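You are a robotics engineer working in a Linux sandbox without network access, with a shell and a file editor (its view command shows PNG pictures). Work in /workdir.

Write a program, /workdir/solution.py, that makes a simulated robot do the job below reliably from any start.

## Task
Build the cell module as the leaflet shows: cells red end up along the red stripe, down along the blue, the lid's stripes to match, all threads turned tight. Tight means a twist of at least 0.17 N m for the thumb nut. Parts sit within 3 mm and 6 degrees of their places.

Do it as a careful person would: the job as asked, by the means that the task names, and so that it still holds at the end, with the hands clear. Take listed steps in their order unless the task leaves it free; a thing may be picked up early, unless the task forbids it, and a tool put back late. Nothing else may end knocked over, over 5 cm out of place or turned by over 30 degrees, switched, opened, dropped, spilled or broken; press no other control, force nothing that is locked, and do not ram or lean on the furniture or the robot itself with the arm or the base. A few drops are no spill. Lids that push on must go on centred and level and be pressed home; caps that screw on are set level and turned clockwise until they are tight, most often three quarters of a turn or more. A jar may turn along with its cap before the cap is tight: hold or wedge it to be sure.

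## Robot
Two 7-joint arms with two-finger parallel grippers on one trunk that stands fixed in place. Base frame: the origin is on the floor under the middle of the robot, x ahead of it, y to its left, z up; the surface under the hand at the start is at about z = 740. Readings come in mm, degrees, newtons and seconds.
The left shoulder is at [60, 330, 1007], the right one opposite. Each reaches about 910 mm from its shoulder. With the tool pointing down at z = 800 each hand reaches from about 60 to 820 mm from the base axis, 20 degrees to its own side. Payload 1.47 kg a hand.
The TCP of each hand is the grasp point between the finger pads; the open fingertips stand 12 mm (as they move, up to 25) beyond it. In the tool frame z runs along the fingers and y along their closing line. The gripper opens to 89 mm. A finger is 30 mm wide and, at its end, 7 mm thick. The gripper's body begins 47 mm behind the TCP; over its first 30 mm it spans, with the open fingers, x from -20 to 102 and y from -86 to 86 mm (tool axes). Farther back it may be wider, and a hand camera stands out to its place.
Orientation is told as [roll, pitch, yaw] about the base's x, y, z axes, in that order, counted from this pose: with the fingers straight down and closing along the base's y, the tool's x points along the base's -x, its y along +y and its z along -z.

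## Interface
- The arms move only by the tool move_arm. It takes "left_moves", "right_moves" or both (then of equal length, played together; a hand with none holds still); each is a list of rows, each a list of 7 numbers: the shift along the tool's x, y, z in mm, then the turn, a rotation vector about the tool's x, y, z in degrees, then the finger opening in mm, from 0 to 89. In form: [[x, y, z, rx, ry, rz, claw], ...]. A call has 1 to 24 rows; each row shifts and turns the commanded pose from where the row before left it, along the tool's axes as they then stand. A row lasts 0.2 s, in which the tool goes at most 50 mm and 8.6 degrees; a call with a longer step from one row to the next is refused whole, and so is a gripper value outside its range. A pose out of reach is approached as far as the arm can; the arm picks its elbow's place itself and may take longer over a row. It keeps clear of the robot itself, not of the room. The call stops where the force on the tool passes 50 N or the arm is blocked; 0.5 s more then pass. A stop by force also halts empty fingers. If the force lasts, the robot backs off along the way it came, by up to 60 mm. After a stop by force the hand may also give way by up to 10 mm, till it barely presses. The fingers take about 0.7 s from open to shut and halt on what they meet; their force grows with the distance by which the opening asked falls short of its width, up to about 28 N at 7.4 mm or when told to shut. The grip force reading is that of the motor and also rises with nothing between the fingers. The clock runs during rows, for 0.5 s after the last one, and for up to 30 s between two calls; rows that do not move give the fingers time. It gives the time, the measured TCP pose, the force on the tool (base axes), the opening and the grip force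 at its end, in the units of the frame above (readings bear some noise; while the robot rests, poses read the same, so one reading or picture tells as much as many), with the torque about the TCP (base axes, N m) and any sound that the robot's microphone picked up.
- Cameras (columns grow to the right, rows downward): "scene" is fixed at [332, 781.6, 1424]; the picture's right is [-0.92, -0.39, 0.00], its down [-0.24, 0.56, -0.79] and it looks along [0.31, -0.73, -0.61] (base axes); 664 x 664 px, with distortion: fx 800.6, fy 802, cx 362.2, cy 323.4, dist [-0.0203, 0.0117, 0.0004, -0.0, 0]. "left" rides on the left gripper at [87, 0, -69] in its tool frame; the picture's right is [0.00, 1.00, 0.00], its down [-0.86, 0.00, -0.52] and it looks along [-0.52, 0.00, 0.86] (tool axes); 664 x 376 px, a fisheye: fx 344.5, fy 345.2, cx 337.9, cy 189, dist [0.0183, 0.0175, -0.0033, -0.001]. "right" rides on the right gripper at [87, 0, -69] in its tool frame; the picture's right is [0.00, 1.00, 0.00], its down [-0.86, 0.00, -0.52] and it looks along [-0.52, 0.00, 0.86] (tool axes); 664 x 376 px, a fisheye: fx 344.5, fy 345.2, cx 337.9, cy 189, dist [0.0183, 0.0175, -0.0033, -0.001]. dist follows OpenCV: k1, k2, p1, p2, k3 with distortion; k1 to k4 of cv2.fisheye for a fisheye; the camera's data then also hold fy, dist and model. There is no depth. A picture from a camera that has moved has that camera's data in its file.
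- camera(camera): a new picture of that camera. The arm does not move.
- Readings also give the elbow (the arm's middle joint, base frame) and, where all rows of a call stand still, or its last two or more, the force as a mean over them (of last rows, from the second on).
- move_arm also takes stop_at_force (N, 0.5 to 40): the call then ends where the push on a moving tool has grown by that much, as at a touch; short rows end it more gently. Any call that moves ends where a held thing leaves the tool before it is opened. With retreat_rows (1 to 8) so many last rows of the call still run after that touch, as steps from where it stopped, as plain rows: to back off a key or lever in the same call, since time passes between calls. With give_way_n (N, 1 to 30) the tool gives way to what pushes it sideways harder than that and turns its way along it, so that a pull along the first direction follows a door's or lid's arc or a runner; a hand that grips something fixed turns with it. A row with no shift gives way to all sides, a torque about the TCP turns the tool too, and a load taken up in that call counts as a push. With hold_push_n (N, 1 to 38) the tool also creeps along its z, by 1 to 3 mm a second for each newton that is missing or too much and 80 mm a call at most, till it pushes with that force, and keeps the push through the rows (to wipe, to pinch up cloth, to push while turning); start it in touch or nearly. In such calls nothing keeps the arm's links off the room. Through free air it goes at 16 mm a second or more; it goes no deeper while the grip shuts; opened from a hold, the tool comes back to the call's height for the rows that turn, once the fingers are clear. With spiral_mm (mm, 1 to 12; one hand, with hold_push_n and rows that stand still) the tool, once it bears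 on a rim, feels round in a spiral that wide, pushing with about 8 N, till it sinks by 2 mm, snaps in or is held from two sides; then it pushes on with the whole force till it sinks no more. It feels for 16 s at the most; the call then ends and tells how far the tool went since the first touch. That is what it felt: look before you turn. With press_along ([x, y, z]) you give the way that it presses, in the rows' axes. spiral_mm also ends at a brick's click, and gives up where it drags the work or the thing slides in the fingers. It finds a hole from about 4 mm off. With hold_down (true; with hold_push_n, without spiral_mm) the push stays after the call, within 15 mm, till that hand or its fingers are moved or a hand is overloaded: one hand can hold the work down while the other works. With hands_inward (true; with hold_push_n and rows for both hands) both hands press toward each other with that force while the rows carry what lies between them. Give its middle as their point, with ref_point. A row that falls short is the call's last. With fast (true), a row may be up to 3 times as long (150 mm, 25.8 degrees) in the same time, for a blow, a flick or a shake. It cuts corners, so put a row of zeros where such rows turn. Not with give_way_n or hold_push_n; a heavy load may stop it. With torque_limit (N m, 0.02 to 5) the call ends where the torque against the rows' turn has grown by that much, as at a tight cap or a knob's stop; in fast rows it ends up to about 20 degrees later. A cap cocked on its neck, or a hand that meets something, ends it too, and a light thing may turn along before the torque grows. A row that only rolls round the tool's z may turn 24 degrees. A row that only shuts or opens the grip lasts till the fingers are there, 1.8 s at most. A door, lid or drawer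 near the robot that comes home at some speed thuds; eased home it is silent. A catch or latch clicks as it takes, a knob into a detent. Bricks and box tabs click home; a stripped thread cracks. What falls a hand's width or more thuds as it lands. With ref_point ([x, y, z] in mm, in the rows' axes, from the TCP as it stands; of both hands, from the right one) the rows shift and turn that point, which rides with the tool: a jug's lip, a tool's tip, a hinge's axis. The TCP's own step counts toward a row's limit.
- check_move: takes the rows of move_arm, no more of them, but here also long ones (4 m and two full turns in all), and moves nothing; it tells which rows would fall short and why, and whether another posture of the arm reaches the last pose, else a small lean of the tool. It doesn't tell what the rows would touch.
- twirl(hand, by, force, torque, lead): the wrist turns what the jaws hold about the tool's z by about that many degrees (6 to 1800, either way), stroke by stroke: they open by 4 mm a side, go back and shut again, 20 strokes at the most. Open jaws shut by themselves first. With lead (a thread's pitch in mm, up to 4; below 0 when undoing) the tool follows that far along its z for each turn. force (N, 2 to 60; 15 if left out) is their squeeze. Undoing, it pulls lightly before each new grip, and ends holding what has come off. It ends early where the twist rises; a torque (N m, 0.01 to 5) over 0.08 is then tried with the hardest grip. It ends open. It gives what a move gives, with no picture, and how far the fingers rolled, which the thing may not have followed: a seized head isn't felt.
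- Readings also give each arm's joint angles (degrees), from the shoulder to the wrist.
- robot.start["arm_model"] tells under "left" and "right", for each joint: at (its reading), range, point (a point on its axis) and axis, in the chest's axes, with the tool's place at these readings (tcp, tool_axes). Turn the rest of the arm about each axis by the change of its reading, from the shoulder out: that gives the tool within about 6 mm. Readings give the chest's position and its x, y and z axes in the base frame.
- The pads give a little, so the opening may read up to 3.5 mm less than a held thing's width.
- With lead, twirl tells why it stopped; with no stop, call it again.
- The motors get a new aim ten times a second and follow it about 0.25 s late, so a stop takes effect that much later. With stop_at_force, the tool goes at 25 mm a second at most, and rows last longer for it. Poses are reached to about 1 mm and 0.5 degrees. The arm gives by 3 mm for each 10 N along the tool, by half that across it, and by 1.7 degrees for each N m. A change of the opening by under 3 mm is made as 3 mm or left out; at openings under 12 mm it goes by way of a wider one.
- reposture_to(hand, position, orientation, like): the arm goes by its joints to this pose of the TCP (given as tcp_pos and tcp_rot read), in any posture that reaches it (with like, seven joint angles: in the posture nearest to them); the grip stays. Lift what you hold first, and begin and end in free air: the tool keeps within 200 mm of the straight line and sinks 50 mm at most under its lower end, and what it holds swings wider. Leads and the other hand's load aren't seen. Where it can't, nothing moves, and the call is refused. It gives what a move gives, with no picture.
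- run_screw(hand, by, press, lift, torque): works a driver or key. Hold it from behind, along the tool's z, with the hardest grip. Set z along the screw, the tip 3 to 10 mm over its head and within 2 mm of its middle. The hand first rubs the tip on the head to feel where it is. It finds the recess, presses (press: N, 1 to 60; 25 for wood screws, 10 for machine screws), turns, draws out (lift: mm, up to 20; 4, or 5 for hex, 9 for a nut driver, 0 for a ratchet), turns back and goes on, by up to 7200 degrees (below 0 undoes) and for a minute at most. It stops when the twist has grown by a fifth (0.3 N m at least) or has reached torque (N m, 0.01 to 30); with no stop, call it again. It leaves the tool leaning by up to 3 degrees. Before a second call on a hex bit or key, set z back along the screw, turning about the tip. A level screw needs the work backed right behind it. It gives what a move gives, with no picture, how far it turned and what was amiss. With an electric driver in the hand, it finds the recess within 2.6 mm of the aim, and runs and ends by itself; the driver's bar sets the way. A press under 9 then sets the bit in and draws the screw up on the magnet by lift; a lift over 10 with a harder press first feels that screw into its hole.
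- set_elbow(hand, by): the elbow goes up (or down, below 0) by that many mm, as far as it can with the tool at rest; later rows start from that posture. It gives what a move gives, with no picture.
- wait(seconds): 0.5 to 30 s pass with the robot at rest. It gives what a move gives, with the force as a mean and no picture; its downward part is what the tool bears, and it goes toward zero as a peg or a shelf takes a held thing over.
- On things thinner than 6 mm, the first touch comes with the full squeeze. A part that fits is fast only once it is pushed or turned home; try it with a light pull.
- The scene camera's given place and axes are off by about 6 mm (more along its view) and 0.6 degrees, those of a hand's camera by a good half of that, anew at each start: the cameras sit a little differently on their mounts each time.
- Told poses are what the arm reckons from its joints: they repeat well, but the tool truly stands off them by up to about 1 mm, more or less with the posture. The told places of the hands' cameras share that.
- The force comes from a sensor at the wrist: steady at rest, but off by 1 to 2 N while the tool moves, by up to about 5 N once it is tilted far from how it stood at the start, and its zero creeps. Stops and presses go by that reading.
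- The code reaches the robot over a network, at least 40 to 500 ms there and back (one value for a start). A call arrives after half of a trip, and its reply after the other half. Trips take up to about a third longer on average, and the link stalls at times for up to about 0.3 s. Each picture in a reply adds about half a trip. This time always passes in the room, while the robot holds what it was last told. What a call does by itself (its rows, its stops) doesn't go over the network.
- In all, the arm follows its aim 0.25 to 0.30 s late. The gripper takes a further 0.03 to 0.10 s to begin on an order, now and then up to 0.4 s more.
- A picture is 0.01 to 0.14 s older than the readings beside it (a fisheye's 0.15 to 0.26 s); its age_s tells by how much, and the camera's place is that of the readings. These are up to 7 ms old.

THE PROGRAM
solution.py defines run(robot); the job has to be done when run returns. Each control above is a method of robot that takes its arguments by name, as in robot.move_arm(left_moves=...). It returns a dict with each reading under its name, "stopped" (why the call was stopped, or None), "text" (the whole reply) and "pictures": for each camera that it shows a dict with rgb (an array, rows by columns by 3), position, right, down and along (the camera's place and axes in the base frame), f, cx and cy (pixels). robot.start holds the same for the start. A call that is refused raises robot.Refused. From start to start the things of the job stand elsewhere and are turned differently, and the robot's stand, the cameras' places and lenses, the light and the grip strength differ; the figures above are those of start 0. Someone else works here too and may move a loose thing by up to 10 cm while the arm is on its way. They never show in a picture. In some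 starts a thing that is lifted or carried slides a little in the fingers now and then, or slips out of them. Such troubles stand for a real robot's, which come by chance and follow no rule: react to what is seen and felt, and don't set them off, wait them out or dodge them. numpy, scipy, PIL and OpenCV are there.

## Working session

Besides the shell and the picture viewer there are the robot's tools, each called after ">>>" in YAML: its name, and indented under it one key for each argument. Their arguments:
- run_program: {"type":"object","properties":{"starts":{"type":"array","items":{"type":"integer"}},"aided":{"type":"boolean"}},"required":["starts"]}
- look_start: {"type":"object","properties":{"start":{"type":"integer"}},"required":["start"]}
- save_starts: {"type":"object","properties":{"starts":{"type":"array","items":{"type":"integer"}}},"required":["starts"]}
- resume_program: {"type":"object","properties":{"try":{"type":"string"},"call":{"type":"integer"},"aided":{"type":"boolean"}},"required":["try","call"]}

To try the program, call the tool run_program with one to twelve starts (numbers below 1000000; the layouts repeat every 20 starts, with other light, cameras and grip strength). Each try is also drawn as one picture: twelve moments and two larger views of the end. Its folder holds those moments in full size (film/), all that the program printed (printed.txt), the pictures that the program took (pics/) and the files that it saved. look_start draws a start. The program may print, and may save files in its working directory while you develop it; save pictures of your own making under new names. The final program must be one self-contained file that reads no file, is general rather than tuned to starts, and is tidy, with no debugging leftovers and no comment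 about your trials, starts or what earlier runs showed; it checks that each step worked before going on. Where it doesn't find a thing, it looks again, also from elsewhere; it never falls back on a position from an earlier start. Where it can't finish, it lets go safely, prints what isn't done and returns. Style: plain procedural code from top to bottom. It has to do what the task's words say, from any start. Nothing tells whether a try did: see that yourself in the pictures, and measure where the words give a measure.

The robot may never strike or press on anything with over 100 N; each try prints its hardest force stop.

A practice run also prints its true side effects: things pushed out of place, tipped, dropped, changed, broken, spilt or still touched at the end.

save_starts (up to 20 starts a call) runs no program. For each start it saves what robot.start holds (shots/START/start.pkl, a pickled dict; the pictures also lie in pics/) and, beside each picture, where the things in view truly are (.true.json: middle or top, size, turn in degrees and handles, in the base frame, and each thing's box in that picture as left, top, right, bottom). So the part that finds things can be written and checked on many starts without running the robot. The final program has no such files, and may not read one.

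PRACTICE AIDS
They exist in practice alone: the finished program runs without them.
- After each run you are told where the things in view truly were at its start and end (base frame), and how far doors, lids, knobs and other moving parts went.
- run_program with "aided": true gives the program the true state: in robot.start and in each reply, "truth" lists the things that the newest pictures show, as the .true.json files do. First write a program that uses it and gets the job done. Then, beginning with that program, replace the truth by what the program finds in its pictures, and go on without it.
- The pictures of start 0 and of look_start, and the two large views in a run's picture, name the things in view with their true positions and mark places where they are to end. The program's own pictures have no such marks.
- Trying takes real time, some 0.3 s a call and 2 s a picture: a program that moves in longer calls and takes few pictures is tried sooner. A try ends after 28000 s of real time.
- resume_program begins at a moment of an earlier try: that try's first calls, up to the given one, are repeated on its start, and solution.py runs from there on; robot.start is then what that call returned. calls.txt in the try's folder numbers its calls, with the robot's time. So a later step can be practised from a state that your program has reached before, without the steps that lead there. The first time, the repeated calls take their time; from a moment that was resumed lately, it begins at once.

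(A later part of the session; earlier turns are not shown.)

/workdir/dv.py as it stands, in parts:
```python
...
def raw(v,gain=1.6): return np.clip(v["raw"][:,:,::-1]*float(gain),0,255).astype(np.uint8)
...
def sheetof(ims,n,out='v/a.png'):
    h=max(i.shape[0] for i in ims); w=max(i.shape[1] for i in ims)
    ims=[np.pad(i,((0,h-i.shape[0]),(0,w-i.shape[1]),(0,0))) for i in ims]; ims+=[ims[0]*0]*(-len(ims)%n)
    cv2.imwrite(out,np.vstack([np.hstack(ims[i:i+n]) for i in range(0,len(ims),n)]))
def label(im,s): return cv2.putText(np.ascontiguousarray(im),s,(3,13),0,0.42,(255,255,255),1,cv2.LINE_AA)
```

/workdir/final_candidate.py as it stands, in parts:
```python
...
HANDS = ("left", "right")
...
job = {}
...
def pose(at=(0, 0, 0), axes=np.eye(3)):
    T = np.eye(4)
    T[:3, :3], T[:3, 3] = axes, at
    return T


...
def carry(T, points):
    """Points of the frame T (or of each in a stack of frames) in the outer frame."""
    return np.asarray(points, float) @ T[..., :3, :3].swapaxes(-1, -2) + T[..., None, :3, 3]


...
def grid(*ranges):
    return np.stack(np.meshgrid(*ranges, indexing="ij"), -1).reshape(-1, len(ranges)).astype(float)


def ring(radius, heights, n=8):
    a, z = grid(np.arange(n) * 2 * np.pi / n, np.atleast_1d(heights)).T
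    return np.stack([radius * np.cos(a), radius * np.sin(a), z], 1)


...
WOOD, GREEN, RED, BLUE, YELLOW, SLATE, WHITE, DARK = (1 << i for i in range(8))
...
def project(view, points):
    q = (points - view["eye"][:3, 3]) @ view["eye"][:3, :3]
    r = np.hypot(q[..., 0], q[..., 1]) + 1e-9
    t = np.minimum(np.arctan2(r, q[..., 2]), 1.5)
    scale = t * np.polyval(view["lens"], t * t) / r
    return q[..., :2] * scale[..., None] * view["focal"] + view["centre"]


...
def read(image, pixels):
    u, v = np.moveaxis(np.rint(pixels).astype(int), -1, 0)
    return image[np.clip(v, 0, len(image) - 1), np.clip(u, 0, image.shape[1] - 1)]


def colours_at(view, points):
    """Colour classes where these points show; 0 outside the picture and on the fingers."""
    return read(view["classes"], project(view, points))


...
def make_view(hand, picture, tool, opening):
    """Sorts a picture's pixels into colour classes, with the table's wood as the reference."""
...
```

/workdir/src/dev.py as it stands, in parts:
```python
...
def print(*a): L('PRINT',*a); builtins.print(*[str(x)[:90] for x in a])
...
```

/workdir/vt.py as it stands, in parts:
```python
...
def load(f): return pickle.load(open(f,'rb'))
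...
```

```bash
cd /workdir && ls runs/033_start300/pics | tail -4 && ls runs/033_start300/film && cat > fin2.py <<'E'
exec(open('dv.py').read())
import json
FR={0:(650,80),1:(700,-20),2:(650,-20),3:(550,30),4:(600,30),5:(550,-120),6:(550,30),7:(550,80),8:(600,30),9:(550,-120),10:(550,30),11:(550,-20),12:(600,-70),13:(650,30),14:(600,-70),15:(550,-20),16:(550,-20),17:(650,30),18:(550,-70),19:(550,-20)}
ims=[]
for run in sorted(sum([glob.glob('runs/%s_*'%a) for a in sys.argv[1:]],[])):
    F=pose([*FR[int(run[-3:])%20],740]); job.clear(); job.update(mount=dict.fromkeys(HANDS,np.eye(4)),wood={})
    cands=[]
    for f in sorted(glob.glob(run+'/pics/*_left.png')+glob.glob(run+'/pics/*_right.png')):
        j=json.load(open(f[:-4]+'.json')); j=j.get('camera',j) if isinstance(j.get('camera'),dict) else j
        j['rgb']=cv2.imread(f)[:,:,::-1]; j.setdefault('f',j.get('fx'))
        if np.linalg.norm(np.array(j['position'])[:2]-F[:2,3])>130 or j['position'][2]>1010: continue
        v=make_view('left' if 'left' in f else 'right',j,pose([0,0,5000]),89); v['raw']=j['rgb']
        lid=np.mean(colours_at(v,carry(F,grid([-3,3],[-8,8],[95])))==YELLOW)>0.2
        cands.append((lid,v))
    first=max(i for i,c in enumerate(cands) if not c[0] and np.mean(colours_at(c[1],carry(F,ring(14,72,8)+[0,0,0]))==YELLOW)==0 and (colours_at(c[1],carry(F,grid([27],[-34.5,-11.5,11.5,34.5],[72])))==WHITE).sum()>=2)
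    for v in (cands[first][1],cands[-1][1]):
        c=carry(F,[[0,0,70]])[0]; px=project(v,carry(F,[[-43,0,72],[43,0,72]])); d=px[1]-px[0]
        sc=70/np.linalg.norm(d)*1.3; a=np.degrees(np.arctan2(d[1],d[0]))+90
        M=cv2.getRotationMatrix2D(tuple(map(float,project(v,c))),a,sc); M[:,2]+=np.array([95,75])-project(v,c)
        ims.append(label(cv2.warpAffine(raw(v,1.3),M,(190,150),flags=cv2.INTER_CUBIC),run[-3:]))
sheetof(ims,8)
E
python3 fin2.py 033
```

```text
339_left.json
339_left.png
341_left.json
341_left.png
00_0s.png
01_36s.png
02_65s.png
03_111s.png
04_144s.png
05_201s.png
06_251s.png
07_350s.png
08_434s.png
09_663s.png
10_840s.png
11_953s.png
```

>>> run_program:
  starts: [310,311,312,313,314,315,316,317,318,319]

```text
start 310: the program ran to its end; ended at 933 s after 347 calls; force stops 0; side effects: none; picture: runs/034_start310/film.png
truly, at the start (base frame, mm): battery cell middle [368.0, 237.0, 772.0], turned 84.0 degrees; battery cell middle [529.0, 301.0, 778.0], turned -87.0 degrees; battery cell middle [531.0, 261.0, 778.0], turned -87.0 degrees; battery cell middle [387.0, 191.0, 772.0], turned 6.0 degrees; battery cell middle [579.0, 344.0, 778.0], turned -87.0 degrees; battery cell middle [772.0, 244.0, 772.0], turned 39.0 degrees; battery cell middle [583.0, 264.0, 778.0], turned -87.0 degrees; battery cell middle [641.0, 120.0, 772.0], turned 169.0 degrees; protection board middle [390.0, -30.0, 766.0], turned -114.0 degrees; contact lid middle [653.0, -264.0, 752.0], turned 85.0 degrees; thumb nut middle [452.0, -226.0, 746.0], turned -154.0 degrees; thumb nut middle [388.0, -286.0, 746.0], turned -92.0 degrees; board rest middle [390.0, -30.0, 748.0], turned -114.0 degrees; cell frame middle [550.0, 30.0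, 788.0], turned -90.0 degrees; cell block middle [556.0, 283.0, 751.0], turned -87.0 degrees
truly, at the end (base frame, mm): battery cell middle [523.0, 19.0, 779.0], turned 84.0 degrees; battery cell middle [577.0, 19.0, 779.0], turned -86.0 degrees; battery cell middle [577.0, -4.0, 779.0], turned -85.0 degrees; battery cell middle [523.0, 42.0, 779.0], turned 6.0 degrees; battery cell middle [577.0, 42.0, 779.0], turned -81.0 degrees; battery cell middle [523.0, 66.0, 779.0], turned 129.0 degrees; battery cell middle [577.0, 65.0, 779.0], turned -87.0 degrees; battery cell middle [522.0, -4.0, 779.0], turned 169.0 degrees; protection board middle [550.0, 31.0, 768.0], turned -90.0 degrees; contact lid middle [550.0, 31.0, 824.0], turned -90.0 degrees; thumb nut middle [550.0, 92.0, 824.0], turned -175.0 degrees; thumb nut middle [549.0, -30.0, 824.0], turned -113.0 degrees; cell block middle [555.0, 283.0, 751.0], turned -87.0 degrees; scrap tray middle [490.0, -700.0, 754.0], turned -90.0 degrees
setback: the lid does not stand between the fingers as it should
setback: stopped in row 15 (right hand): the held thing left the tool; the commanded pose is now the measured one
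the cell module is built

start 311: the program ran to its end; ended at 785 s after 294 calls; force stops 0; side effects: none; picture: runs/034_start311/film.png
truly, at the start (base frame, mm): battery cell middle [382.0, 211.0, 772.0], turned 94.0 degrees; battery cell middle [526.0, 268.0, 778.0], turned -81.0 degrees; battery cell middle [532.0, 228.0, 778.0], turned -81.0 degrees; battery cell middle [428.0, 129.0, 772.0], turned 81.0 degrees; battery cell middle [572.0, 315.0, 778.0], turned -81.0 degrees; battery cell middle [662.0, 294.0, 772.0], turned -73.0 degrees; battery cell middle [584.0, 236.0, 778.0], turned -81.0 degrees; battery cell middle [645.0, 62.0, 772.0], turned -153.0 degrees; protection board middle [481.0, -172.0, 766.0], turned -104.0 degrees; contact lid middle [604.0, -209.0, 752.0], turned -92.0 degrees; thumb nut middle [477.0, -357.0, 746.0], turned -168.0 degrees; thumb nut middle [705.0, -280.0, 746.0], turned 111.0 degrees; board rest middle [481.0, -172.0, 748.0], turned -104.0 degrees; cell block middle [555.0, 252.0, 751.0], turned -81.0 degrees; cell frame middle [550.0, -20.0, 788.0], turned -90.0 degrees
truly, at the end (base frame, mm): battery cell middle [523.0, -32.0, 779.0], turned 93.0 degrees; battery cell middle [576.0, -55.0, 779.0], turned -81.0 degrees; battery cell middle [577.0, -32.0, 779.0], turned -82.0 degrees; battery cell middle [523.0, -9.0, 779.0], turned 80.0 degrees; battery cell middle [577.0, 14.0, 779.0], turned -81.0 degrees; battery cell middle [523.0, -55.0, 779.0], turned -73.0 degrees; battery cell middle [577.0, -9.0, 779.0], turned -82.0 degrees; battery cell middle [523.0, 15.0, 779.0], turned -153.0 degrees; protection board middle [550.0, -20.0, 768.0], turned -90.0 degrees; contact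 lid middle [550.0, -21.0, 824.0], turned -90.0 degrees; thumb nut middle [550.0, -81.0, 824.0], turned 167.0 degrees; thumb nut middle [550.0, 41.0, 824.0], turned 85.0 degrees; cell block middle [553.0, 252.0, 751.0], turned -81.0 degrees; board rest middle [480.0, -171.0, 748.0], turned -104.0 degrees; scrap tray middle [490.0, -750.0, 754.0], turned -90.0 degrees
the cell module is built

start 312: the program ran to its end; ended at 821 s after 307 calls; force stops 0; side effects: none; picture: runs/034_start312/film.png
truly, at the start (base frame, mm): battery cell middle [484.0, 157.0, 772.0], turned 105.0 degrees; battery cell middle [559.0, 162.0, 778.0], turned -99.0 degrees; battery cell middle [552.0, 122.0, 778.0], turned -99.0 degrees; battery cell middle [460.0, 55.0, 772.0], turned -27.0 degrees; battery cell middle [616.0, 193.0, 778.0], turned -99.0 degrees; battery cell middle [761.0, 125.0, 772.0], turned -93.0 degrees; battery cell middle [604.0, 114.0, 778.0], turned -99.0 degrees; battery cell middle [724.0, -64.0, 772.0], turned 45.0 degrees; protection board middle [527.0, -275.0, 766.0], turned -104.0 degrees; contact lid middle [647.0, -382.0, 752.0], turned -3.0 degrees; thumb nut middle [596.0, -230.0, 746.0], turned -64.0 degrees; thumb nut middle [420.0, -270.0, 746.0], turned 14.0 degrees; board rest middle [527.0, -275.0, 748.0], turned -104.0 degrees; cell frame middle [600.0, -70.0, 788.0], turned -90.0 degrees; cell block middle [581.0, 138.0, 751.0], turned -99.0 degrees
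truly, at the end (base frame, mm): battery cell middle [573.0, -58.0, 779.0], turned 104.0 degrees; battery cell middle [627.0, -105.0, 779.0], turned 155.0 degrees; battery cell middle [627.0, -82.0, 779.0], turned -99.0 degrees; battery cell middle [573.0, -35.0, 779.0], turned -27.0 degrees; battery cell middle [627.0, -36.0, 779.0], turned -99.0 degrees; battery cell middle [573.0, -104.0, 779.0], turned -153.0 degrees; battery cell middle [627.0, -59.0, 779.0], turned -99.0 degrees; battery cell middle [573.0, -82.0, 779.0], turned 104.0 degrees; protection board middle [600.0, -70.0, 768.0], turned -90.0 degrees; contact lid middle [600.0, -71.0, 824.0], turned -91.0 degrees; thumb nut middle [600.0, -131.0, 824.0], turned -74.0 degrees; thumb nut middle [601.0, -9.0, 824.0], turned -12.0 degrees; board rest middle [526.0, -275.0, 748.0], turned -104.0 degrees
the cell module is built

start 313: the program ran to its end; ended at 1088 s after 448 calls; force stops 0; side effects: none; picture: runs/034_start313/film.png
truly, at the start (base frame, mm): battery cell middle [723.0, 461.0, 772.0], turned -10.0 degrees; battery cell middle [572.0, 265.0, 778.0], turned -83.0 degrees; battery cell middle [577.0, 226.0, 778.0], turned -83.0 degrees; battery cell middle [542.0, 29.0, 772.0], turned 8.0 degrees; battery cell middle [618.0, 312.0, 778.0], turned -83.0 degrees; battery cell middle [748.0, 269.0, 772.0], turned -170.0 degrees; battery cell middle [628.0, 232.0, 778.0], turned -83.0 degrees; battery cell middle [786.0, -9.0, 772.0], turned 35.0 degrees; protection board middle [614.0, -176.0, 766.0], turned -66.0 degrees; contact lid middle [758.0, -203.0, 752.0], turned -86.0 degrees; thumb nut middle [531.0, -226.0, 746.0], turned 36.0 degrees; thumb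 nut middle [445.0, -87.0, 746.0], turned -98.0 degrees; cell block middle [600.0, 249.0, 751.0], turned -83.0 degrees; board rest middle [614.0, -176.0, 748.0], turned -66.0 degrees; cell frame middle [650.0, 30.0, 788.0], turned -90.0 degrees
truly, at the end (base frame, mm): battery cell middle [622.0, 18.0, 779.0], turned -160.0 degrees; battery cell middle [622.0, -5.0, 779.0], turned 8.0 degrees; battery cell middle [622.0, 41.0, 779.0], turned 174.0 degrees; battery cell middle [677.0, 64.0, 779.0], turned -80.0 degrees; battery cell middle [622.0, 64.0, 779.0], turned 95.0 degrees; protection board middle [649.0, 29.0, 768.0], turned -90.0 degrees; contact lid middle [649.0, 29.0, 824.0], turned -90.0 degrees; thumb nut middle [650.0, 91.0, 824.0], turned 3.0 degrees; thumb nut middle [649.0, -31.0, 824.0], turned -123.0 degrees; cell block middle [599.0, 249.0, 751.0], turned -82.0 degrees; scrap tray middle [590.0, -700.0, 754.0], turned -90.0 degrees
setback: stopped in row 4 (left hand): the held thing left the tool; the commanded pose is now the measured one
setback: stopped in row 1 (left hand): the held thing left the tool; the commanded pose is now the measured one
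setback: stopped in row 5 (left hand): the held thing left the tool; the commanded pose is now the measured one
the cell module is built

start 314: the program ran to its end; ended at 882 s after 300 calls; force stops 0; side effects: none; picture: runs/034_start314/film.png
truly, at the start (base frame, mm): battery cell middle [625.0, 344.0, 772.0], turned 30.0 degrees; battery cell middle [621.0, 225.0, 778.0], turned -89.0 degrees; battery cell middle [622.0, 185.0, 778.0], turned -89.0 degrees; battery cell middle [623.0, 145.0, 778.0], turned -89.0 degrees; battery cell middle [673.0, 266.0, 778.0], turned -89.0 degrees; battery cell middle [673.0, 226.0, 778.0], turned -89.0 degrees; battery cell middle [674.0, 186.0, 778.0], turned -89.0 degrees; battery cell middle [675.0, 73.0, 772.0], turned -138.0 degrees; protection board middle [543.0, -270.0, 766.0], turned -102.0 degrees; contact lid middle [675.0, -263.0, 752.0], turned 101.0 degrees; thumb nut middle [455.0, -245.0, 746.0], turned -109.0 degrees; thumb nut middle [410.0, -128.0, 746.0], turned 80.0 degrees; cell block middle [648.0, 206.0, 751.0], turned -89.0 degrees; board rest middle [543.0, -270.0, 748.0], turned -102.0 degrees; cell frame middle [600.0, -70.0, 788.0], turned -90.0 degrees
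truly, at the end (base frame, mm): battery cell middle [573.0, -105.0, 779.0], turned 31.0 degrees; battery cell middle [628.0, -59.0, 779.0], turned -89.0 degrees; battery cell middle [627.0, -105.0, 779.0], turned -89.0 degrees; battery cell middle [573.0, -59.0, 779.0], turned -89.0 degrees; battery cell middle [628.0, -36.0, 779.0], turned -14.0 degrees; battery cell middle [573.0, -82.0, 779.0], turned -89.0 degrees; battery cell middle [628.0, -82.0, 779.0], turned -89.0 degrees; battery cell middle [574.0, -36.0, 779.0], turned -139.0 degrees; protection board middle [600.0, -70.0, 768.0], turned -90.0 degrees; contact lid middle [601.0, -71.0, 824.0], turned -90.0 degrees; thumb nut middle [600.0, -131.0, 824.0], turned -147.0 degrees; thumb nut middle [601.0, -9.0, 824.0], turned 54.0 degrees; board rest middle [542.0, -270.0, 748.0], turned -101.0 degrees
the cell module is built

start 315: the program ran to its end; ended at 898 s after 351 calls; force stops 0; side effects: none; picture: runs/034_start315/film.png
truly, at the start (base frame, mm): battery cell middle [454.0, 296.0, 772.0], turned 59.0 degrees; battery cell middle [539.0, 261.0, 778.0], turned -86.0 degrees; battery cell middle [542.0, 221.0, 778.0], turned -86.0 degrees; battery cell middle [484.0, 106.0, 772.0], turned -148.0 degrees; battery cell middle [588.0, 305.0, 778.0], turned -86.0 degrees; battery cell middle [694.0, 154.0, 772.0], turned 114.0 degrees; battery cell middle [594.0, 225.0, 778.0], turned -86.0 degrees; battery cell middle [436.0, 40.0, 772.0], turned 68.0 degrees; protection board middle [494.0, -186.0, 766.0], turned -100.0 degrees; contact lid middle [627.0, -170.0, 752.0], turned 14.0 degrees; thumb nut middle [341.0, -51.0, 746.0], turned 70.0 degrees; thumb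 nut middle [534.0, -430.0, 746.0], turned -12.0 degrees; cell block middle [566.0, 243.0, 751.0], turned -86.0 degrees; board rest middle [494.0, -186.0, 748.0], turned -100.0 degrees; cell frame middle [550.0, -20.0, 788.0], turned -90.0 degrees
truly, at the end (base frame, mm): battery cell middle [523.0, 14.0, 779.0], turned 71.0 degrees; battery cell middle [577.0, -55.0, 779.0], turned -86.0 degrees; battery cell middle [577.0, -32.0, 779.0], turned -82.0 degrees; battery cell middle [523.0, -31.0, 779.0], turned -148.0 degrees; battery cell middle [577.0, -9.0, 779.0], turned -86.0 degrees; battery cell middle [523.0, -55.0, 779.0], turned 114.0 degrees; battery cell middle [577.0, 14.0, 779.0], turned -86.0 degrees; battery cell middle [523.0, -9.0, 779.0], turned 67.0 degrees; protection board middle [550.0, -21.0, 768.0], turned -90.0 degrees; contact lid middle [550.0, -21.0, 824.0], turned -90.0 degrees; thumb nut middle [550.0, -81.0, 824.0], turned 40.0 degrees; thumb nut middle [550.0, 41.0, 824.0], turned -51.0 degrees; cell block middle [565.0, 243.0, 751.0], turned -85.0 degrees; board rest middle [492.0, -185.0, 748.0], turned -101.0 degrees; scrap tray middle [490.0, -750.0, 754.0], turned -90.0 degrees
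setback: stopped in row 1 (left hand): the held thing left the tool; the commanded pose is now the measured one
setback: stopped in row 4 (right hand): the held thing left the tool; the commanded pose is now the measured one
setback: the nut does not stand between the fingers as it should
the cell module is built

start 316: the program ran to its end; ended at 880 s after 287 calls; force stops 0; side effects: none; picture: runs/034_start316/film.png
truly, at the start (base frame, mm): battery cell middle [416.0, 233.0, 772.0], turned 24.0 degrees; battery cell middle [514.0, 235.0, 778.0], turned -90.0 degrees; battery cell middle [514.0, 195.0, 778.0], turned -90.0 degrees; battery cell middle [408.0, 163.0, 772.0], turned 30.0 degrees; battery cell middle [566.0, 275.0, 778.0], turned -90.0 degrees; battery cell middle [665.0, 175.0, 772.0], turned -80.0 degrees; battery cell middle [566.0, 195.0, 778.0], turned -90.0 degrees; battery cell middle [692.0, -63.0, 772.0], turned 158.0 degrees; protection board middle [397.0, -102.0, 766.0], turned -118.0 degrees; contact lid middle [607.0, -286.0, 752.0], turned -109.0 degrees; thumb nut middle [407.0, 31.0, 746.0], turned -69.0 degrees; thumb nut middle [486.0, -315.0, 746.0], turned 29.0 degrees; board rest middle [397.0, -102.0, 748.0], turned -118.0 degrees; cell frame middle [550.0, -20.0, 788.0], turned -90.0 degrees; cell block middle [540.0, 215.0, 751.0], turned -90.0 degrees
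truly, at the end (base frame, mm): battery cell middle [523.0, -31.0, 779.0], turned 23.0 degrees; battery cell middle [577.0, -55.0, 779.0], turned -90.0 degrees; battery cell middle [577.0, -32.0, 779.0], turned -92.0 degrees; battery cell middle [523.0, -8.0, 779.0], turned 29.0 degrees; battery cell middle [577.0, -9.0, 779.0], turned -92.0 degrees; battery cell middle [522.0, -54.0, 779.0], turned -80.0 degrees; battery cell middle [577.0, 14.0, 779.0], turned -91.0 degrees; battery cell middle [523.0, 15.0, 779.0], turned 82.0 degrees; protection board middle [550.0, -20.0, 768.0], turned -91.0 degrees; contact lid middle [550.0, -20.0, 824.0], turned -90.0 degrees; thumb nut middle [549.0, -81.0, 824.0], turned -100.0 degrees; thumb nut middle [551.0, 41.0, 824.0], turned 1.0 degrees; cell block middle [538.0, 215.0, 751.0], turned -90.0 degrees; scrap tray middle [490.0, -750.0, 754.0], turned -90.0 degrees
the cell module is built

start 317: the program ran to its end; ended at 1348 s after 496 calls; force stops 0; side effects: none; picture: runs/034_start317/film.png
truly, at the start (base frame, mm): battery cell middle [457.0, 328.0, 772.0], turned -18.0 degrees; battery cell middle [706.0, 317.0, 778.0], turned -95.0 degrees; battery cell middle [702.0, 277.0, 778.0], turned -95.0 degrees; battery cell middle [482.0, 37.0, 772.0], turned 152.0 degrees; battery cell middle [761.0, 352.0, 778.0], turned -95.0 degrees; battery cell middle [758.0, 312.0, 778.0], turned -95.0 degrees; battery cell middle [754.0, 272.0, 778.0], turned -95.0 degrees; battery cell middle [816.0, 113.0, 772.0], turned -115.0 degrees; protection board middle [569.0, -188.0, 766.0], turned -98.0 degrees; contact lid middle [712.0, -216.0, 752.0], turned -81.0 degrees; thumb nut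 middle [806.0, -214.0, 746.0], turned 40.0 degrees; thumb nut middle [437.0, -186.0, 746.0], turned -155.0 degrees; cell block middle [730.0, 295.0, 751.0], turned -95.0 degrees; board rest middle [569.0, -188.0, 748.0], turned -98.0 degrees; cell frame middle [650.0, 30.0, 788.0], turned -90.0 degrees
truly, at the end (base frame, mm): battery cell middle [622.0, 41.0, 779.0], turned -20.0 degrees; battery cell middle [622.0, 64.0, 779.0], turned -10.0 degrees; contact lid middle [649.0, 30.0, 824.0], turned -90.0 degrees; thumb nut middle [650.0, 91.0, 824.0], turned 8.0 degrees; thumb nut middle [649.0, -31.0, 824.0], turned 170.0 degrees
setback: stopped in row 4 (right hand): the held thing left the tool; the commanded pose is now the measured one
setback: stopped in row 4 (right hand): the held thing left the tool; the commanded pose is now the measured one
setback: the nut has slid in the fingers
the cell module is built

start 318: the program ran to its end; ended at 1119 s after 414 calls; force stops 0; side effects: none; picture: runs/034_start318/film.png
truly, at the start (base frame, mm): battery cell middle [464.0, 204.0, 772.0], turned 13.0 degrees; battery cell middle [510.0, 168.0, 778.0], turned -69.0 degrees; battery cell middle [525.0, 131.0, 778.0], turned -69.0 degrees; battery cell middle [374.0, -180.0, 772.0], turned 16.0 degrees; battery cell middle [544.0, 225.0, 778.0], turned -69.0 degrees; battery cell middle [702.0, 185.0, 772.0], turned 29.0 degrees; battery cell middle [573.0, 150.0, 778.0], turned -69.0 degrees; battery cell middle [697.0, 33.0, 772.0], turned 44.0 degrees; protection board middle [461.0, -224.0, 766.0], turned -71.0 degrees; contact lid middle [652.0, -283.0, 752.0], turned -85.0 degrees; thumb nut middle [492.0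, -464.0, 746.0], turned -62.0 degrees; thumb nut middle [301.0, -302.0, 746.0], turned -24.0 degrees; cell block middle [542.0, 159.0, 751.0], turned -69.0 degrees; board rest middle [461.0, -224.0, 748.0], turned -71.0 degrees; cell frame middle [550.0, -70.0, 788.0], turned -90.0 degrees
truly, at the end (base frame, mm): battery cell middle [523.0, -105.0, 779.0], turned 13.0 degrees; battery cell middle [577.0, -105.0, 779.0], turned -100.0 degrees; battery cell middle [577.0, -82.0, 779.0], turned -69.0 degrees; battery cell middle [523.0, -82.0, 779.0], turned 13.0 degrees; battery cell middle [577.0, -36.0, 779.0], turned -70.0 degrees; battery cell middle [523.0, -58.0, 779.0], turned 29.0 degrees; battery cell middle [577.0, -59.0, 779.0], turned -83.0 degrees; battery cell middle [523.0, -35.0, 779.0], turned -58.0 degrees; protection board middle [550.0, -70.0, 768.0], turned -90.0 degrees; contact lid middle [551.0, -70.0, 824.0], turned -90.0 degrees; thumb nut middle [551.0, -9.0, 824.0], turned -83.0 degrees; thumb nut middle [550.0, -131.0, 824.0], turned -72.0 degrees; board rest middle [460.0, -224.0, 748.0], turned -71.0 degrees; cell block middle [540.0, 160.0, 751.0], turned -68.0 degrees
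setback: stopped in row 5 (left hand): the held thing left the tool; the commanded pose is now the measured one
setback: the nut does not stand between the fingers as it should
the cell module is built

start 319: the program ran to its end; ended at 798 s after 309 calls; force stops 0; side effects: none; picture: runs/034_start319/film.png
truly, at the start (base frame, mm): battery cell middle [403.0, 391.0, 772.0], turned 87.0 degrees; battery cell middle [514.0, 235.0, 778.0], turned -90.0 degrees; battery cell middle [514.0, 195.0, 778.0], turned -90.0 degrees; battery cell middle [436.0, 30.0, 772.0], turned -116.0 degrees; battery cell middle [566.0, 275.0, 778.0], turned -90.0 degrees; battery cell middle [684.0, 141.0, 772.0], turned -140.0 degrees; battery cell middle [566.0, 195.0, 778.0], turned -90.0 degrees; battery cell middle [662.0, -56.0, 772.0], turned 82.0 degrees; protection board middle [385.0, -115.0, 766.0], turned -65.0 degrees; contact lid middle [623.0, -247.0, 752.0], turned -104.0 degrees; thumb nut middle [705.0, -373.0, 746.0], turned 115.0 degrees; thumb nut middle [671.0, -107.0, 746.0], turned 100.0 degrees; board rest middle [385.0, -115.0, 748.0], turned -65.0 degrees; cell frame middle [550.0, -20.0, 788.0], turned -90.0 degrees; cell block middle [540.0, 215.0, 751.0], turned -90.0 degrees; module leaflet middle [842.0, -80.0, 873.0], turned -91.0 degrees
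truly, at the end (base frame, mm): battery cell middle [523.0, 15.0, 779.0], turned 86.0 degrees; battery cell middle [577.0, -32.0, 779.0], turned -90.0 degrees; battery cell middle [577.0, -9.0, 779.0], turned -90.0 degrees; battery cell middle [523.0, -8.0, 779.0], turned -117.0 degrees; battery cell middle [577.0, -55.0, 779.0], turned -90.0 degrees; battery cell middle [523.0, -31.0, 779.0], turned -140.0 degrees; battery cell middle [577.0, 14.0, 779.0], turned -90.0 degrees; battery cell middle [523.0, -54.0, 779.0], turned 81.0 degrees; protection board middle [550.0, -20.0, 768.0], turned -91.0 degrees; contact lid middle [550.0, -21.0, 824.0], turned -91.0 degrees; thumb nut middle [551.0, 41.0, 824.0], turned 92.0 degrees; thumb nut middle [549.0, -81.0, 824.0], turned 89.0 degrees; cell block middle [538.0, 215.0, 751.0], turned -90.0 degrees; scrap tray middle [490.0, -750.0, 754.0], turned -90.0 degrees; board rest middle [385.0, -115.0, 748.0], turned -64.0 degrees
the cell module is built
```

```bash
cd /workdir && md5sum solution.py final_candidate.py && python3 fin2.py 033 034 && python3 -c "
from PIL import Image
print(Image.open('v/a.png').size)"
```

```text
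d0d498b8e3471cd325a56e6f3a2f8fb0  solution.py
d0d498b8e3471cd325a56e6f3a2f8fb0  final_candidate.py
(1520, 750)
```

View /workdir/v/a.png

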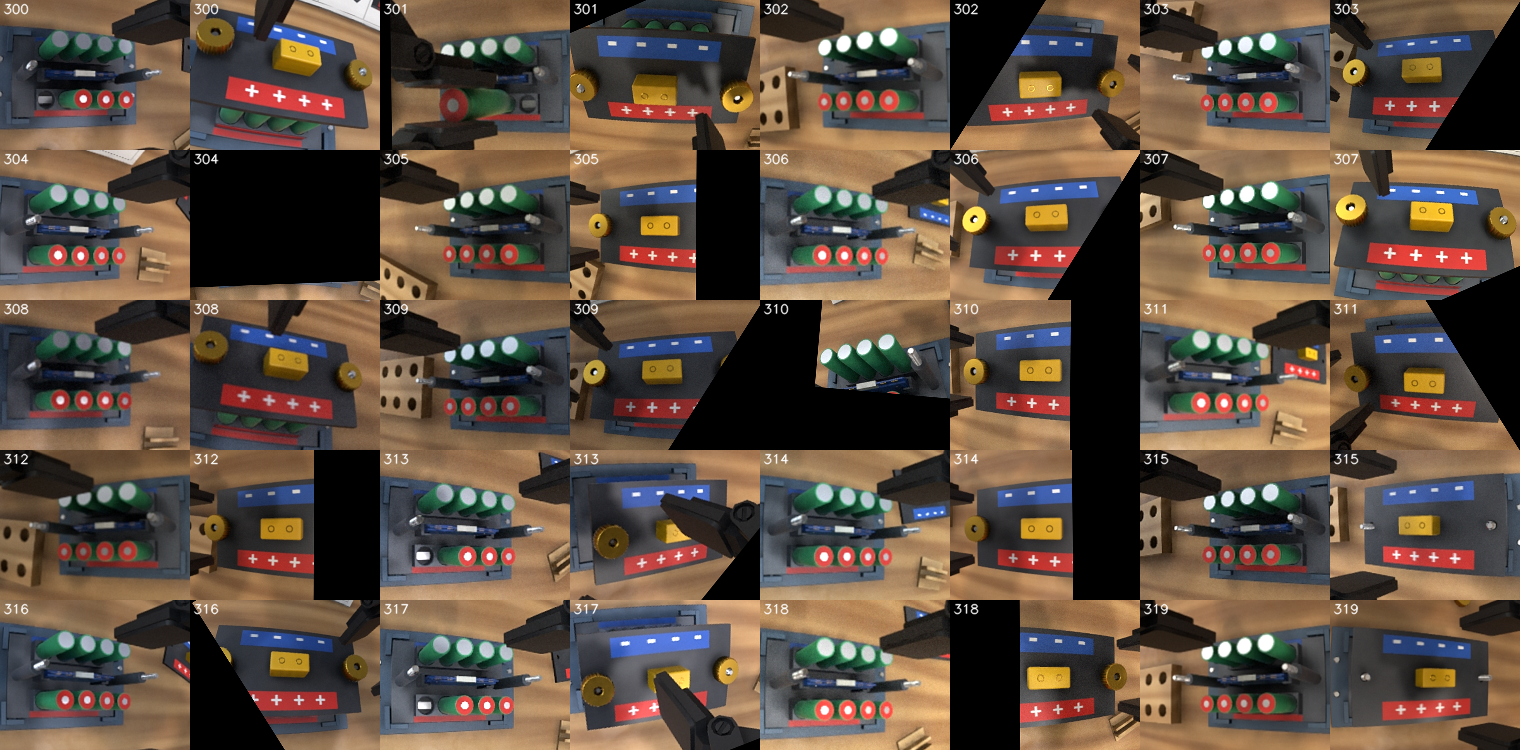

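```bash
cd /workdir && cat fin2.py && ls | head -100
```

```text
exec(open('dv.py').read())
import json
FR={0:(650,80),1:(700,-20),2:(650,-20),3:(550,30),4:(600,30),5:(550,-120),6:(550,30),7:(550,80),8:(600,30),9:(550,-120),10:(550,30),11:(550,-20),12:(600,-70),13:(650,30),14:(600,-70),15:(550,-20),16:(550,-20),17:(650,30),18:(550,-70),19:(550,-20)}
ims=[]
for run in sorted(sum([glob.glob('runs/%s_*'%a) for a in sys.argv[1:]],[])):
    F=pose([*FR[int(run[-3:])%20],740]); job.clear(); job.update(mount=dict.fromkeys(HANDS,np.eye(4)),wood={})
    cands=[]
    for f in sorted(glob.glob(run+'/pics/*_left.png')+glob.glob(run+'/pics/*_right.png')):
        j=json.load(open(f[:-4]+'.json')); j=j.get('camera',j) if isinstance(j.get('camera'),dict) else j
        j['rgb']=cv2.imread(f)[:,:,::-1]; j.setdefault('f',j.get('fx'))
        if np.linalg.norm(np.array(j['position'])[:2]-F[:2,3])>130 or j['position'][2]>1010: continue
        v=make_view('left' if 'left' in f else 'right',j,pose([0,0,5000]),89); v['raw']=j['rgb']
        lid=np.mean(colours_at(v,carry(F,grid([-3,3],[-8,8],[95])))==YELLOW)>0.2
        cands.append((lid,v))
    first=max(i for i,c in enumerate(cands) if not c[0] and np.mean(colours_at(c[1],carry(F,ring(14,72,8)+[0,0,0]))==YELLOW)==0 and (colours_at(c[1],carry(F,grid([27],[-34.5,-11.5,11.5,34.5],[72])))==WHITE).sum()>=2)
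    for v in (cands[first][1],cands[-1][1]):
        c=carry(F,[[0,0,70]])[0]; px=project(v,carry(F,[[-43,0,72],[43,0,72]])); d=px[1]-px[0]
        sc=70/np.linalg.norm(d)*1.3; a=np.degrees(np.arctan2(d[1],d[0]))+90
        M=cv2.getRotationMatrix2D(tuple(map(float,project(v,c))),a,sc); M[:,2]+=np.array([95,75])-project(v,c)
        ims.append(label(cv2.warpAffine(raw(v,1.3),M,(190,150),flags=cv2.INTER_CUBIC),run[-3:]))
sheetof(ims,8)
a1.py
a2.py
a3.py
a4.py
a5.py
a6.py
a7.py
b1.py
b2.py
b3.py
build.sh
c1.py
c2.py
c3.py
c4.py
c5.py
c6.py
cams3.pkl
cases.pkl
cs.py
cs2.py
d1.py
d2.py
d3.py
dv.py
ed.py
ef.py
exlib.py
fin.py
fin2.py
final_candidate.py
g1.py
g2.py
g3.py
g4.py
lg.sh
mk.sh
mont.py
pics
roll.py
runs
shots
solution.py
src
src_v1
start0
t1.py
t2.py
t3.py
t4.py
t5.py
t6.py
t7.py
tw.py
v
vt.py
x3.pkl
```

```bash
cd /workdir && ls runs | tail -22 && ls runs/033_*300 runs/033_*300/film && ls runs/033_*300/pics | tail -12 && for r in runs/033_* runs/034_*; do echo "== $r"; cat $r/printed.txt | cut -c1-200; done; cat fin.py
```

```text
032_start289
032_start292
033_start300
033_start301
033_start302
033_start303
033_start304
033_start305
033_start306
033_start307
033_start308
033_start309
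034_start310
034_start311
034_start312
034_start313
034_start314
034_start315
034_start316
034_start317
034_start318
034_start319
runs/033_start300:
calls.txt
film
film.png
pics
printed.txt
solution.py

runs/033_start300/film:
00_0s.png
01_36s.png
02_65s.png
03_111s.png
04_144s.png
05_201s.png
06_251s.png
07_350s.png
08_434s.png
09_663s.png
10_840s.png
11_953s.png
301_left.json
301_left.png
318_left.json
318_left.png
321_left.json
321_left.png
326_left.json
326_left.png
339_left.json
339_left.png
341_left.json
341_left.png
== runs/033_start300
the cell module is built
== runs/033_start301
setback: stopped in row 5 (right hand): the held thing left the tool; the commanded pose is now the measured one
setback: stopped in row 7 (left hand): the held thing left the tool; the commanded pose is now the measured one
the cell module is built
== runs/033_start302
the cell module is built
== runs/033_start303
the cell module is built
== runs/033_start304
setback: the grey cell has slid in the fingers
setback: the red cell has slid in the fingers
setback: stopped in row 4 (right hand): the held thing left the tool; the commanded pose is now the measured one
the cell module is built
== runs/033_start305
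setback: stopped in row 5 (right hand): the held thing left the tool; the commanded pose is now the measured one
the cell module is built
== runs/033_start306
setback: stopped in row 5 (left hand): the held thing left the tool; the commanded pose is now the measured one
setback: stopped in row 4 (left hand): the held thing left the tool; the commanded pose is now the measured one
the cell module is built
== runs/033_start307
the cell module is built
== runs/033_start308
the cell module is built
== runs/033_start309
the cell module is built
== runs/034_start310
setback: the lid does not stand between the fingers as it should
setback: stopped in row 15 (right hand): the held thing left the tool; the commanded pose is now the measured one
the cell module is built
== runs/034_start311
the cell module is built
== runs/034_start312
the cell module is built
== runs/034_start313
setback: stopped in row 4 (left hand): the held thing left the tool; the commanded pose is now the measured one
setback: stopped in row 1 (left hand): the held thing left the tool; the commanded pose is now the measured one
setback: stopped in row 5 (left hand): the held thing left the tool; the commanded pose is now the measured one
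the cell module is built
== runs/034_start314
the cell module is built
== runs/034_start315
setback: stopped in row 1 (left hand): the held thing left the tool; the commanded pose is now the measured one
setback: stopped in row 4 (right hand): the held thing left the tool; the commanded pose is now the measured one
setback: the nut does not stand between the fingers as it should
the cell module is built
== runs/034_start316
the cell module is built
== runs/034_start317
setback: stopped in row 4 (right hand): the held thing left the tool; the commanded pose is now the measured one
setback: stopped in row 4 (right hand): the held thing left the tool; the commanded pose is now the measured one
setback: the nut has slid in the fingers
the cell module is built
== runs/034_start318
setback: stopped in row 5 (left hand): the held thing left the tool; the commanded pose is now the measured one
setback: the nut does not stand between the fingers as it should
the cell module is built
== runs/034_start319
the cell module is built
exec(open('dv.py').read())
import re
ims=[]
for run in sorted(sum([glob.glob('runs/%s_*'%a) for a in sys.argv[1:]],[])):
    L=open(run+'/log.txt').read()
    for kind in ('red cell','nut'):
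        ns=re.findall(r'shows p(\d+) %s \[\s*(\S+)\s+(\S+)\s+(\S+?)\s*\]'%kind,L)
        ns=[n for n in ns if float(n[3])>(744 if kind!='nut' else 800)]
        if not ns: continue
        v=vw(run,int(ns[-1][0])); F=job['frame'][v['hand']]
        c=carry(F,[[0,0,70]])[0]; px=project(v,carry(F,[[-43,0,72],[43,0,72]])); d=px[1]-px[0]
        sc=70/np.linalg.norm(d)*1.3; a=np.degrees(np.arctan2(d[1],d[0]))+90
        M=cv2.getRotationMatrix2D(tuple(map(float,project(v,c))),a,sc); M[:,2]+=np.array([95,75])-project(v,c)
        ims.append(label(cv2.warpAffine(raw(v,1.3),M,(190,150),flags=cv2.INTER_CUBIC),run[-3:]))
sheetof(ims,8)
```

```bash
cd /workdir && python3 -c "
from PIL import Image
import glob
print(Image.open('runs/033_start300/film.png').size)
for f in sorted(glob.glob('runs/033_start300/film/*'))[-2:]: print(f, Image.open(f).size)
"; for r in runs/033_* runs/034_*; do cmp -s $r/solution.py solution.py && echo -n "same " || echo -n "DIFF($r) "; done; echo; tail -25 runs/033_start300/calls.txt | cut -c1-220
```

```text
(1280, 1000)
runs/033_start300/film/10_840s.png (640, 400)
runs/033_start300/film/11_953s.png (640, 400)
same same same same same same same same same same same same same same same same same same same same 
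281 738.9 s move_arm
282 740.5 s move_arm
283 742.1 s move_arm
284 744.1 s move_arm
285 762.5 s move_arm
286 763.5 s move_arm
287 764.7 s move_arm
288 766.9 s move_arm
289 769.0 s move_arm
290 770.6 s move_arm
291 771.0 s camera
292 772.8 s move_arm
293 773.2 s camera
294 774.9 s move_arm
295 776.5 s move_arm
296 778.9 s move_arm
297 780.5 s move_arm
298 782.0 s move_arm
299 839.8 s twirl
300 841.4 s move_arm
301 891.6 s twirl
302 893.1 s move_arm
303 946.0 s twirl
304 948.4 s move_arm
305 952.9 s move_arm
```

View /workdir/runs/033_start300/film.png

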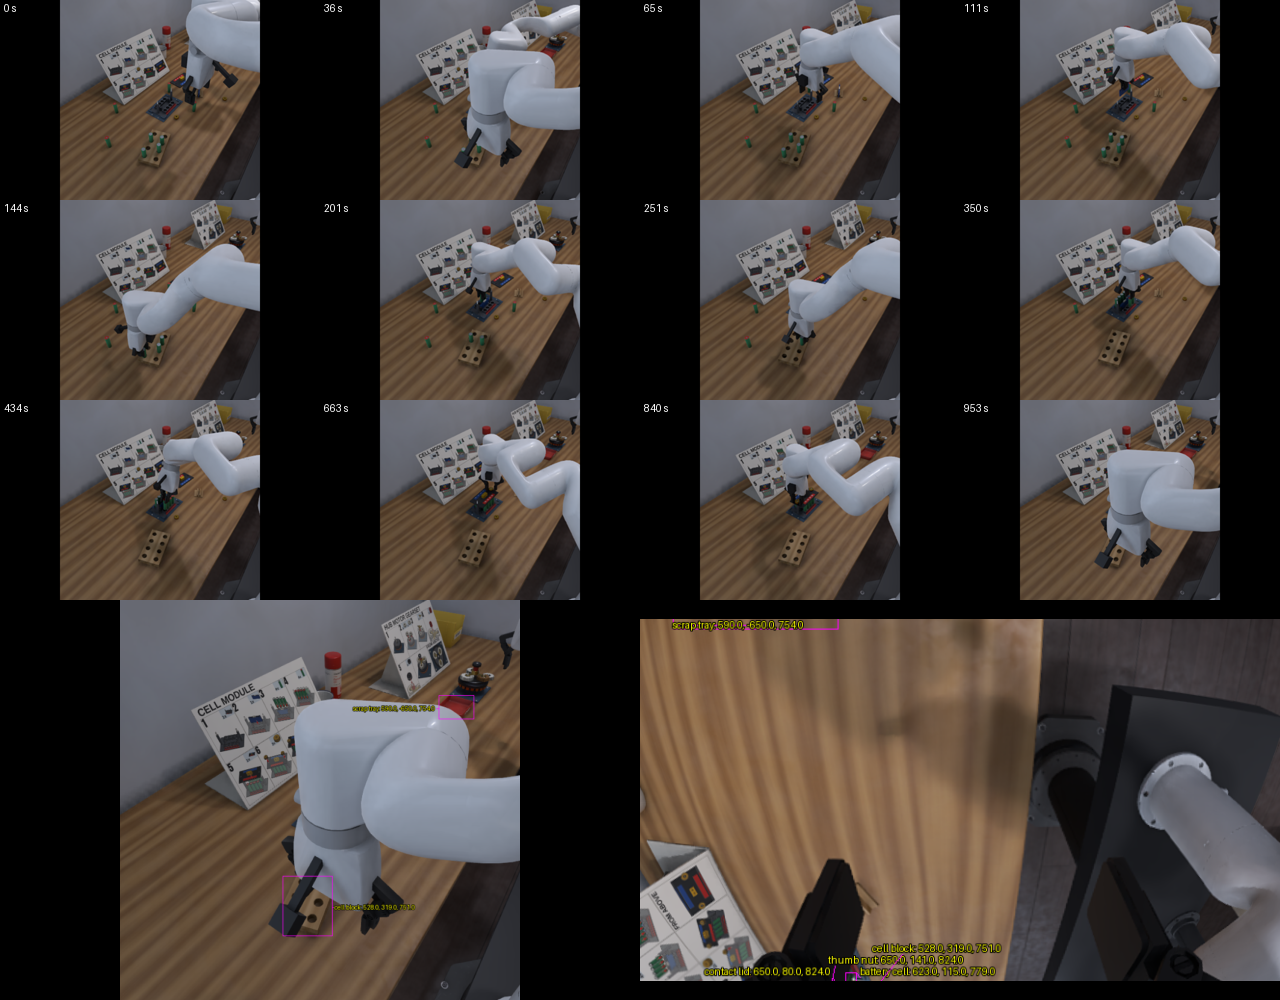

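```bash
cd /workdir && cat > fin3.py <<'EOF'
exec(open('dv.py').read())
import json
FR={0:(650,80),1:(700,-20),2:(650,-20),3:(550,30),4:(600,30),5:(550,-120),6:(550,30),7:(550,80),8:(600,30),9:(550,-120),10:(550,30),11:(550,-20),12:(600,-70),13:(650,30),14:(600,-70),15:(550,-20),16:(550,-20),17:(650,30),18:(550,-70),19:(550,-20)}
ims=[]
for st in sys.argv[1:]:
    run=glob.glob('runs/03[34]_start'+st)[0]
    F=pose([*FR[int(st)%20],740]); job.clear(); job.update(mount=dict.fromkeys(HANDS,np.eye(4)),wood={})
    c=[]
    for f in sorted(glob.glob(run+'/pics/*_left.png')+glob.glob(run+'/pics/*_right.png')):
        j=json.load(open(f[:-4]+'.json')); j=j.get('camera',j) if isinstance(j.get('camera'),dict) else j
        j['rgb']=cv2.imread(f)[:,:,::-1]; j.setdefault('f',j.get('fx'))
        v=make_view('left' if 'left' in f else 'right',j,pose([0,0,5000]),89); v['raw']=j['rgb']
        px=project(v,carry(F,[[-43,0,72],[43,0,72],[0,40,72],[0,-40,72]]))
        if not np.all((px>0)&(px<[664,376])): continue
        if np.linalg.norm(np.array(j['position'])-carry(F,[[0,0,72]])[0])>330: continue
        lid=np.mean(colours_at(v,carry(F,grid([-3,3],[-8,8],[95])))==YELLOW)>0.2
        c.append((lid,v,f.split('/')[-1][:3]))
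    k=min(i for i in range(len(c)) if c[i][0] and i>len(c)*0.55)
    pick=c[max(0,k-5):k]+c[-3:]
    for lid,v,n in pick:
        m=carry(F,[[0,0,70]])[0]; px=project(v,carry(F,[[-43,0,72],[43,0,72]])); d=px[1]-px[0]
        sc=70/np.linalg.norm(d)*1.15; a=np.degrees(np.arctan2(d[1],d[0]))+90
        M=cv2.getRotationMatrix2D(tuple(map(float,project(v,m))),a,sc); M[:,2]+=np.array([95,75])-project(v,m)
        ims.append(label(cv2.warpAffine(raw(v,1.3),M,(190,150),flags=cv2.INTER_CUBIC),st+' p'+n))
sheetof(ims,8)
EOF
python3 fin3.py 300 301 304 310 313 315 317 319
```

```text
(no output)
```

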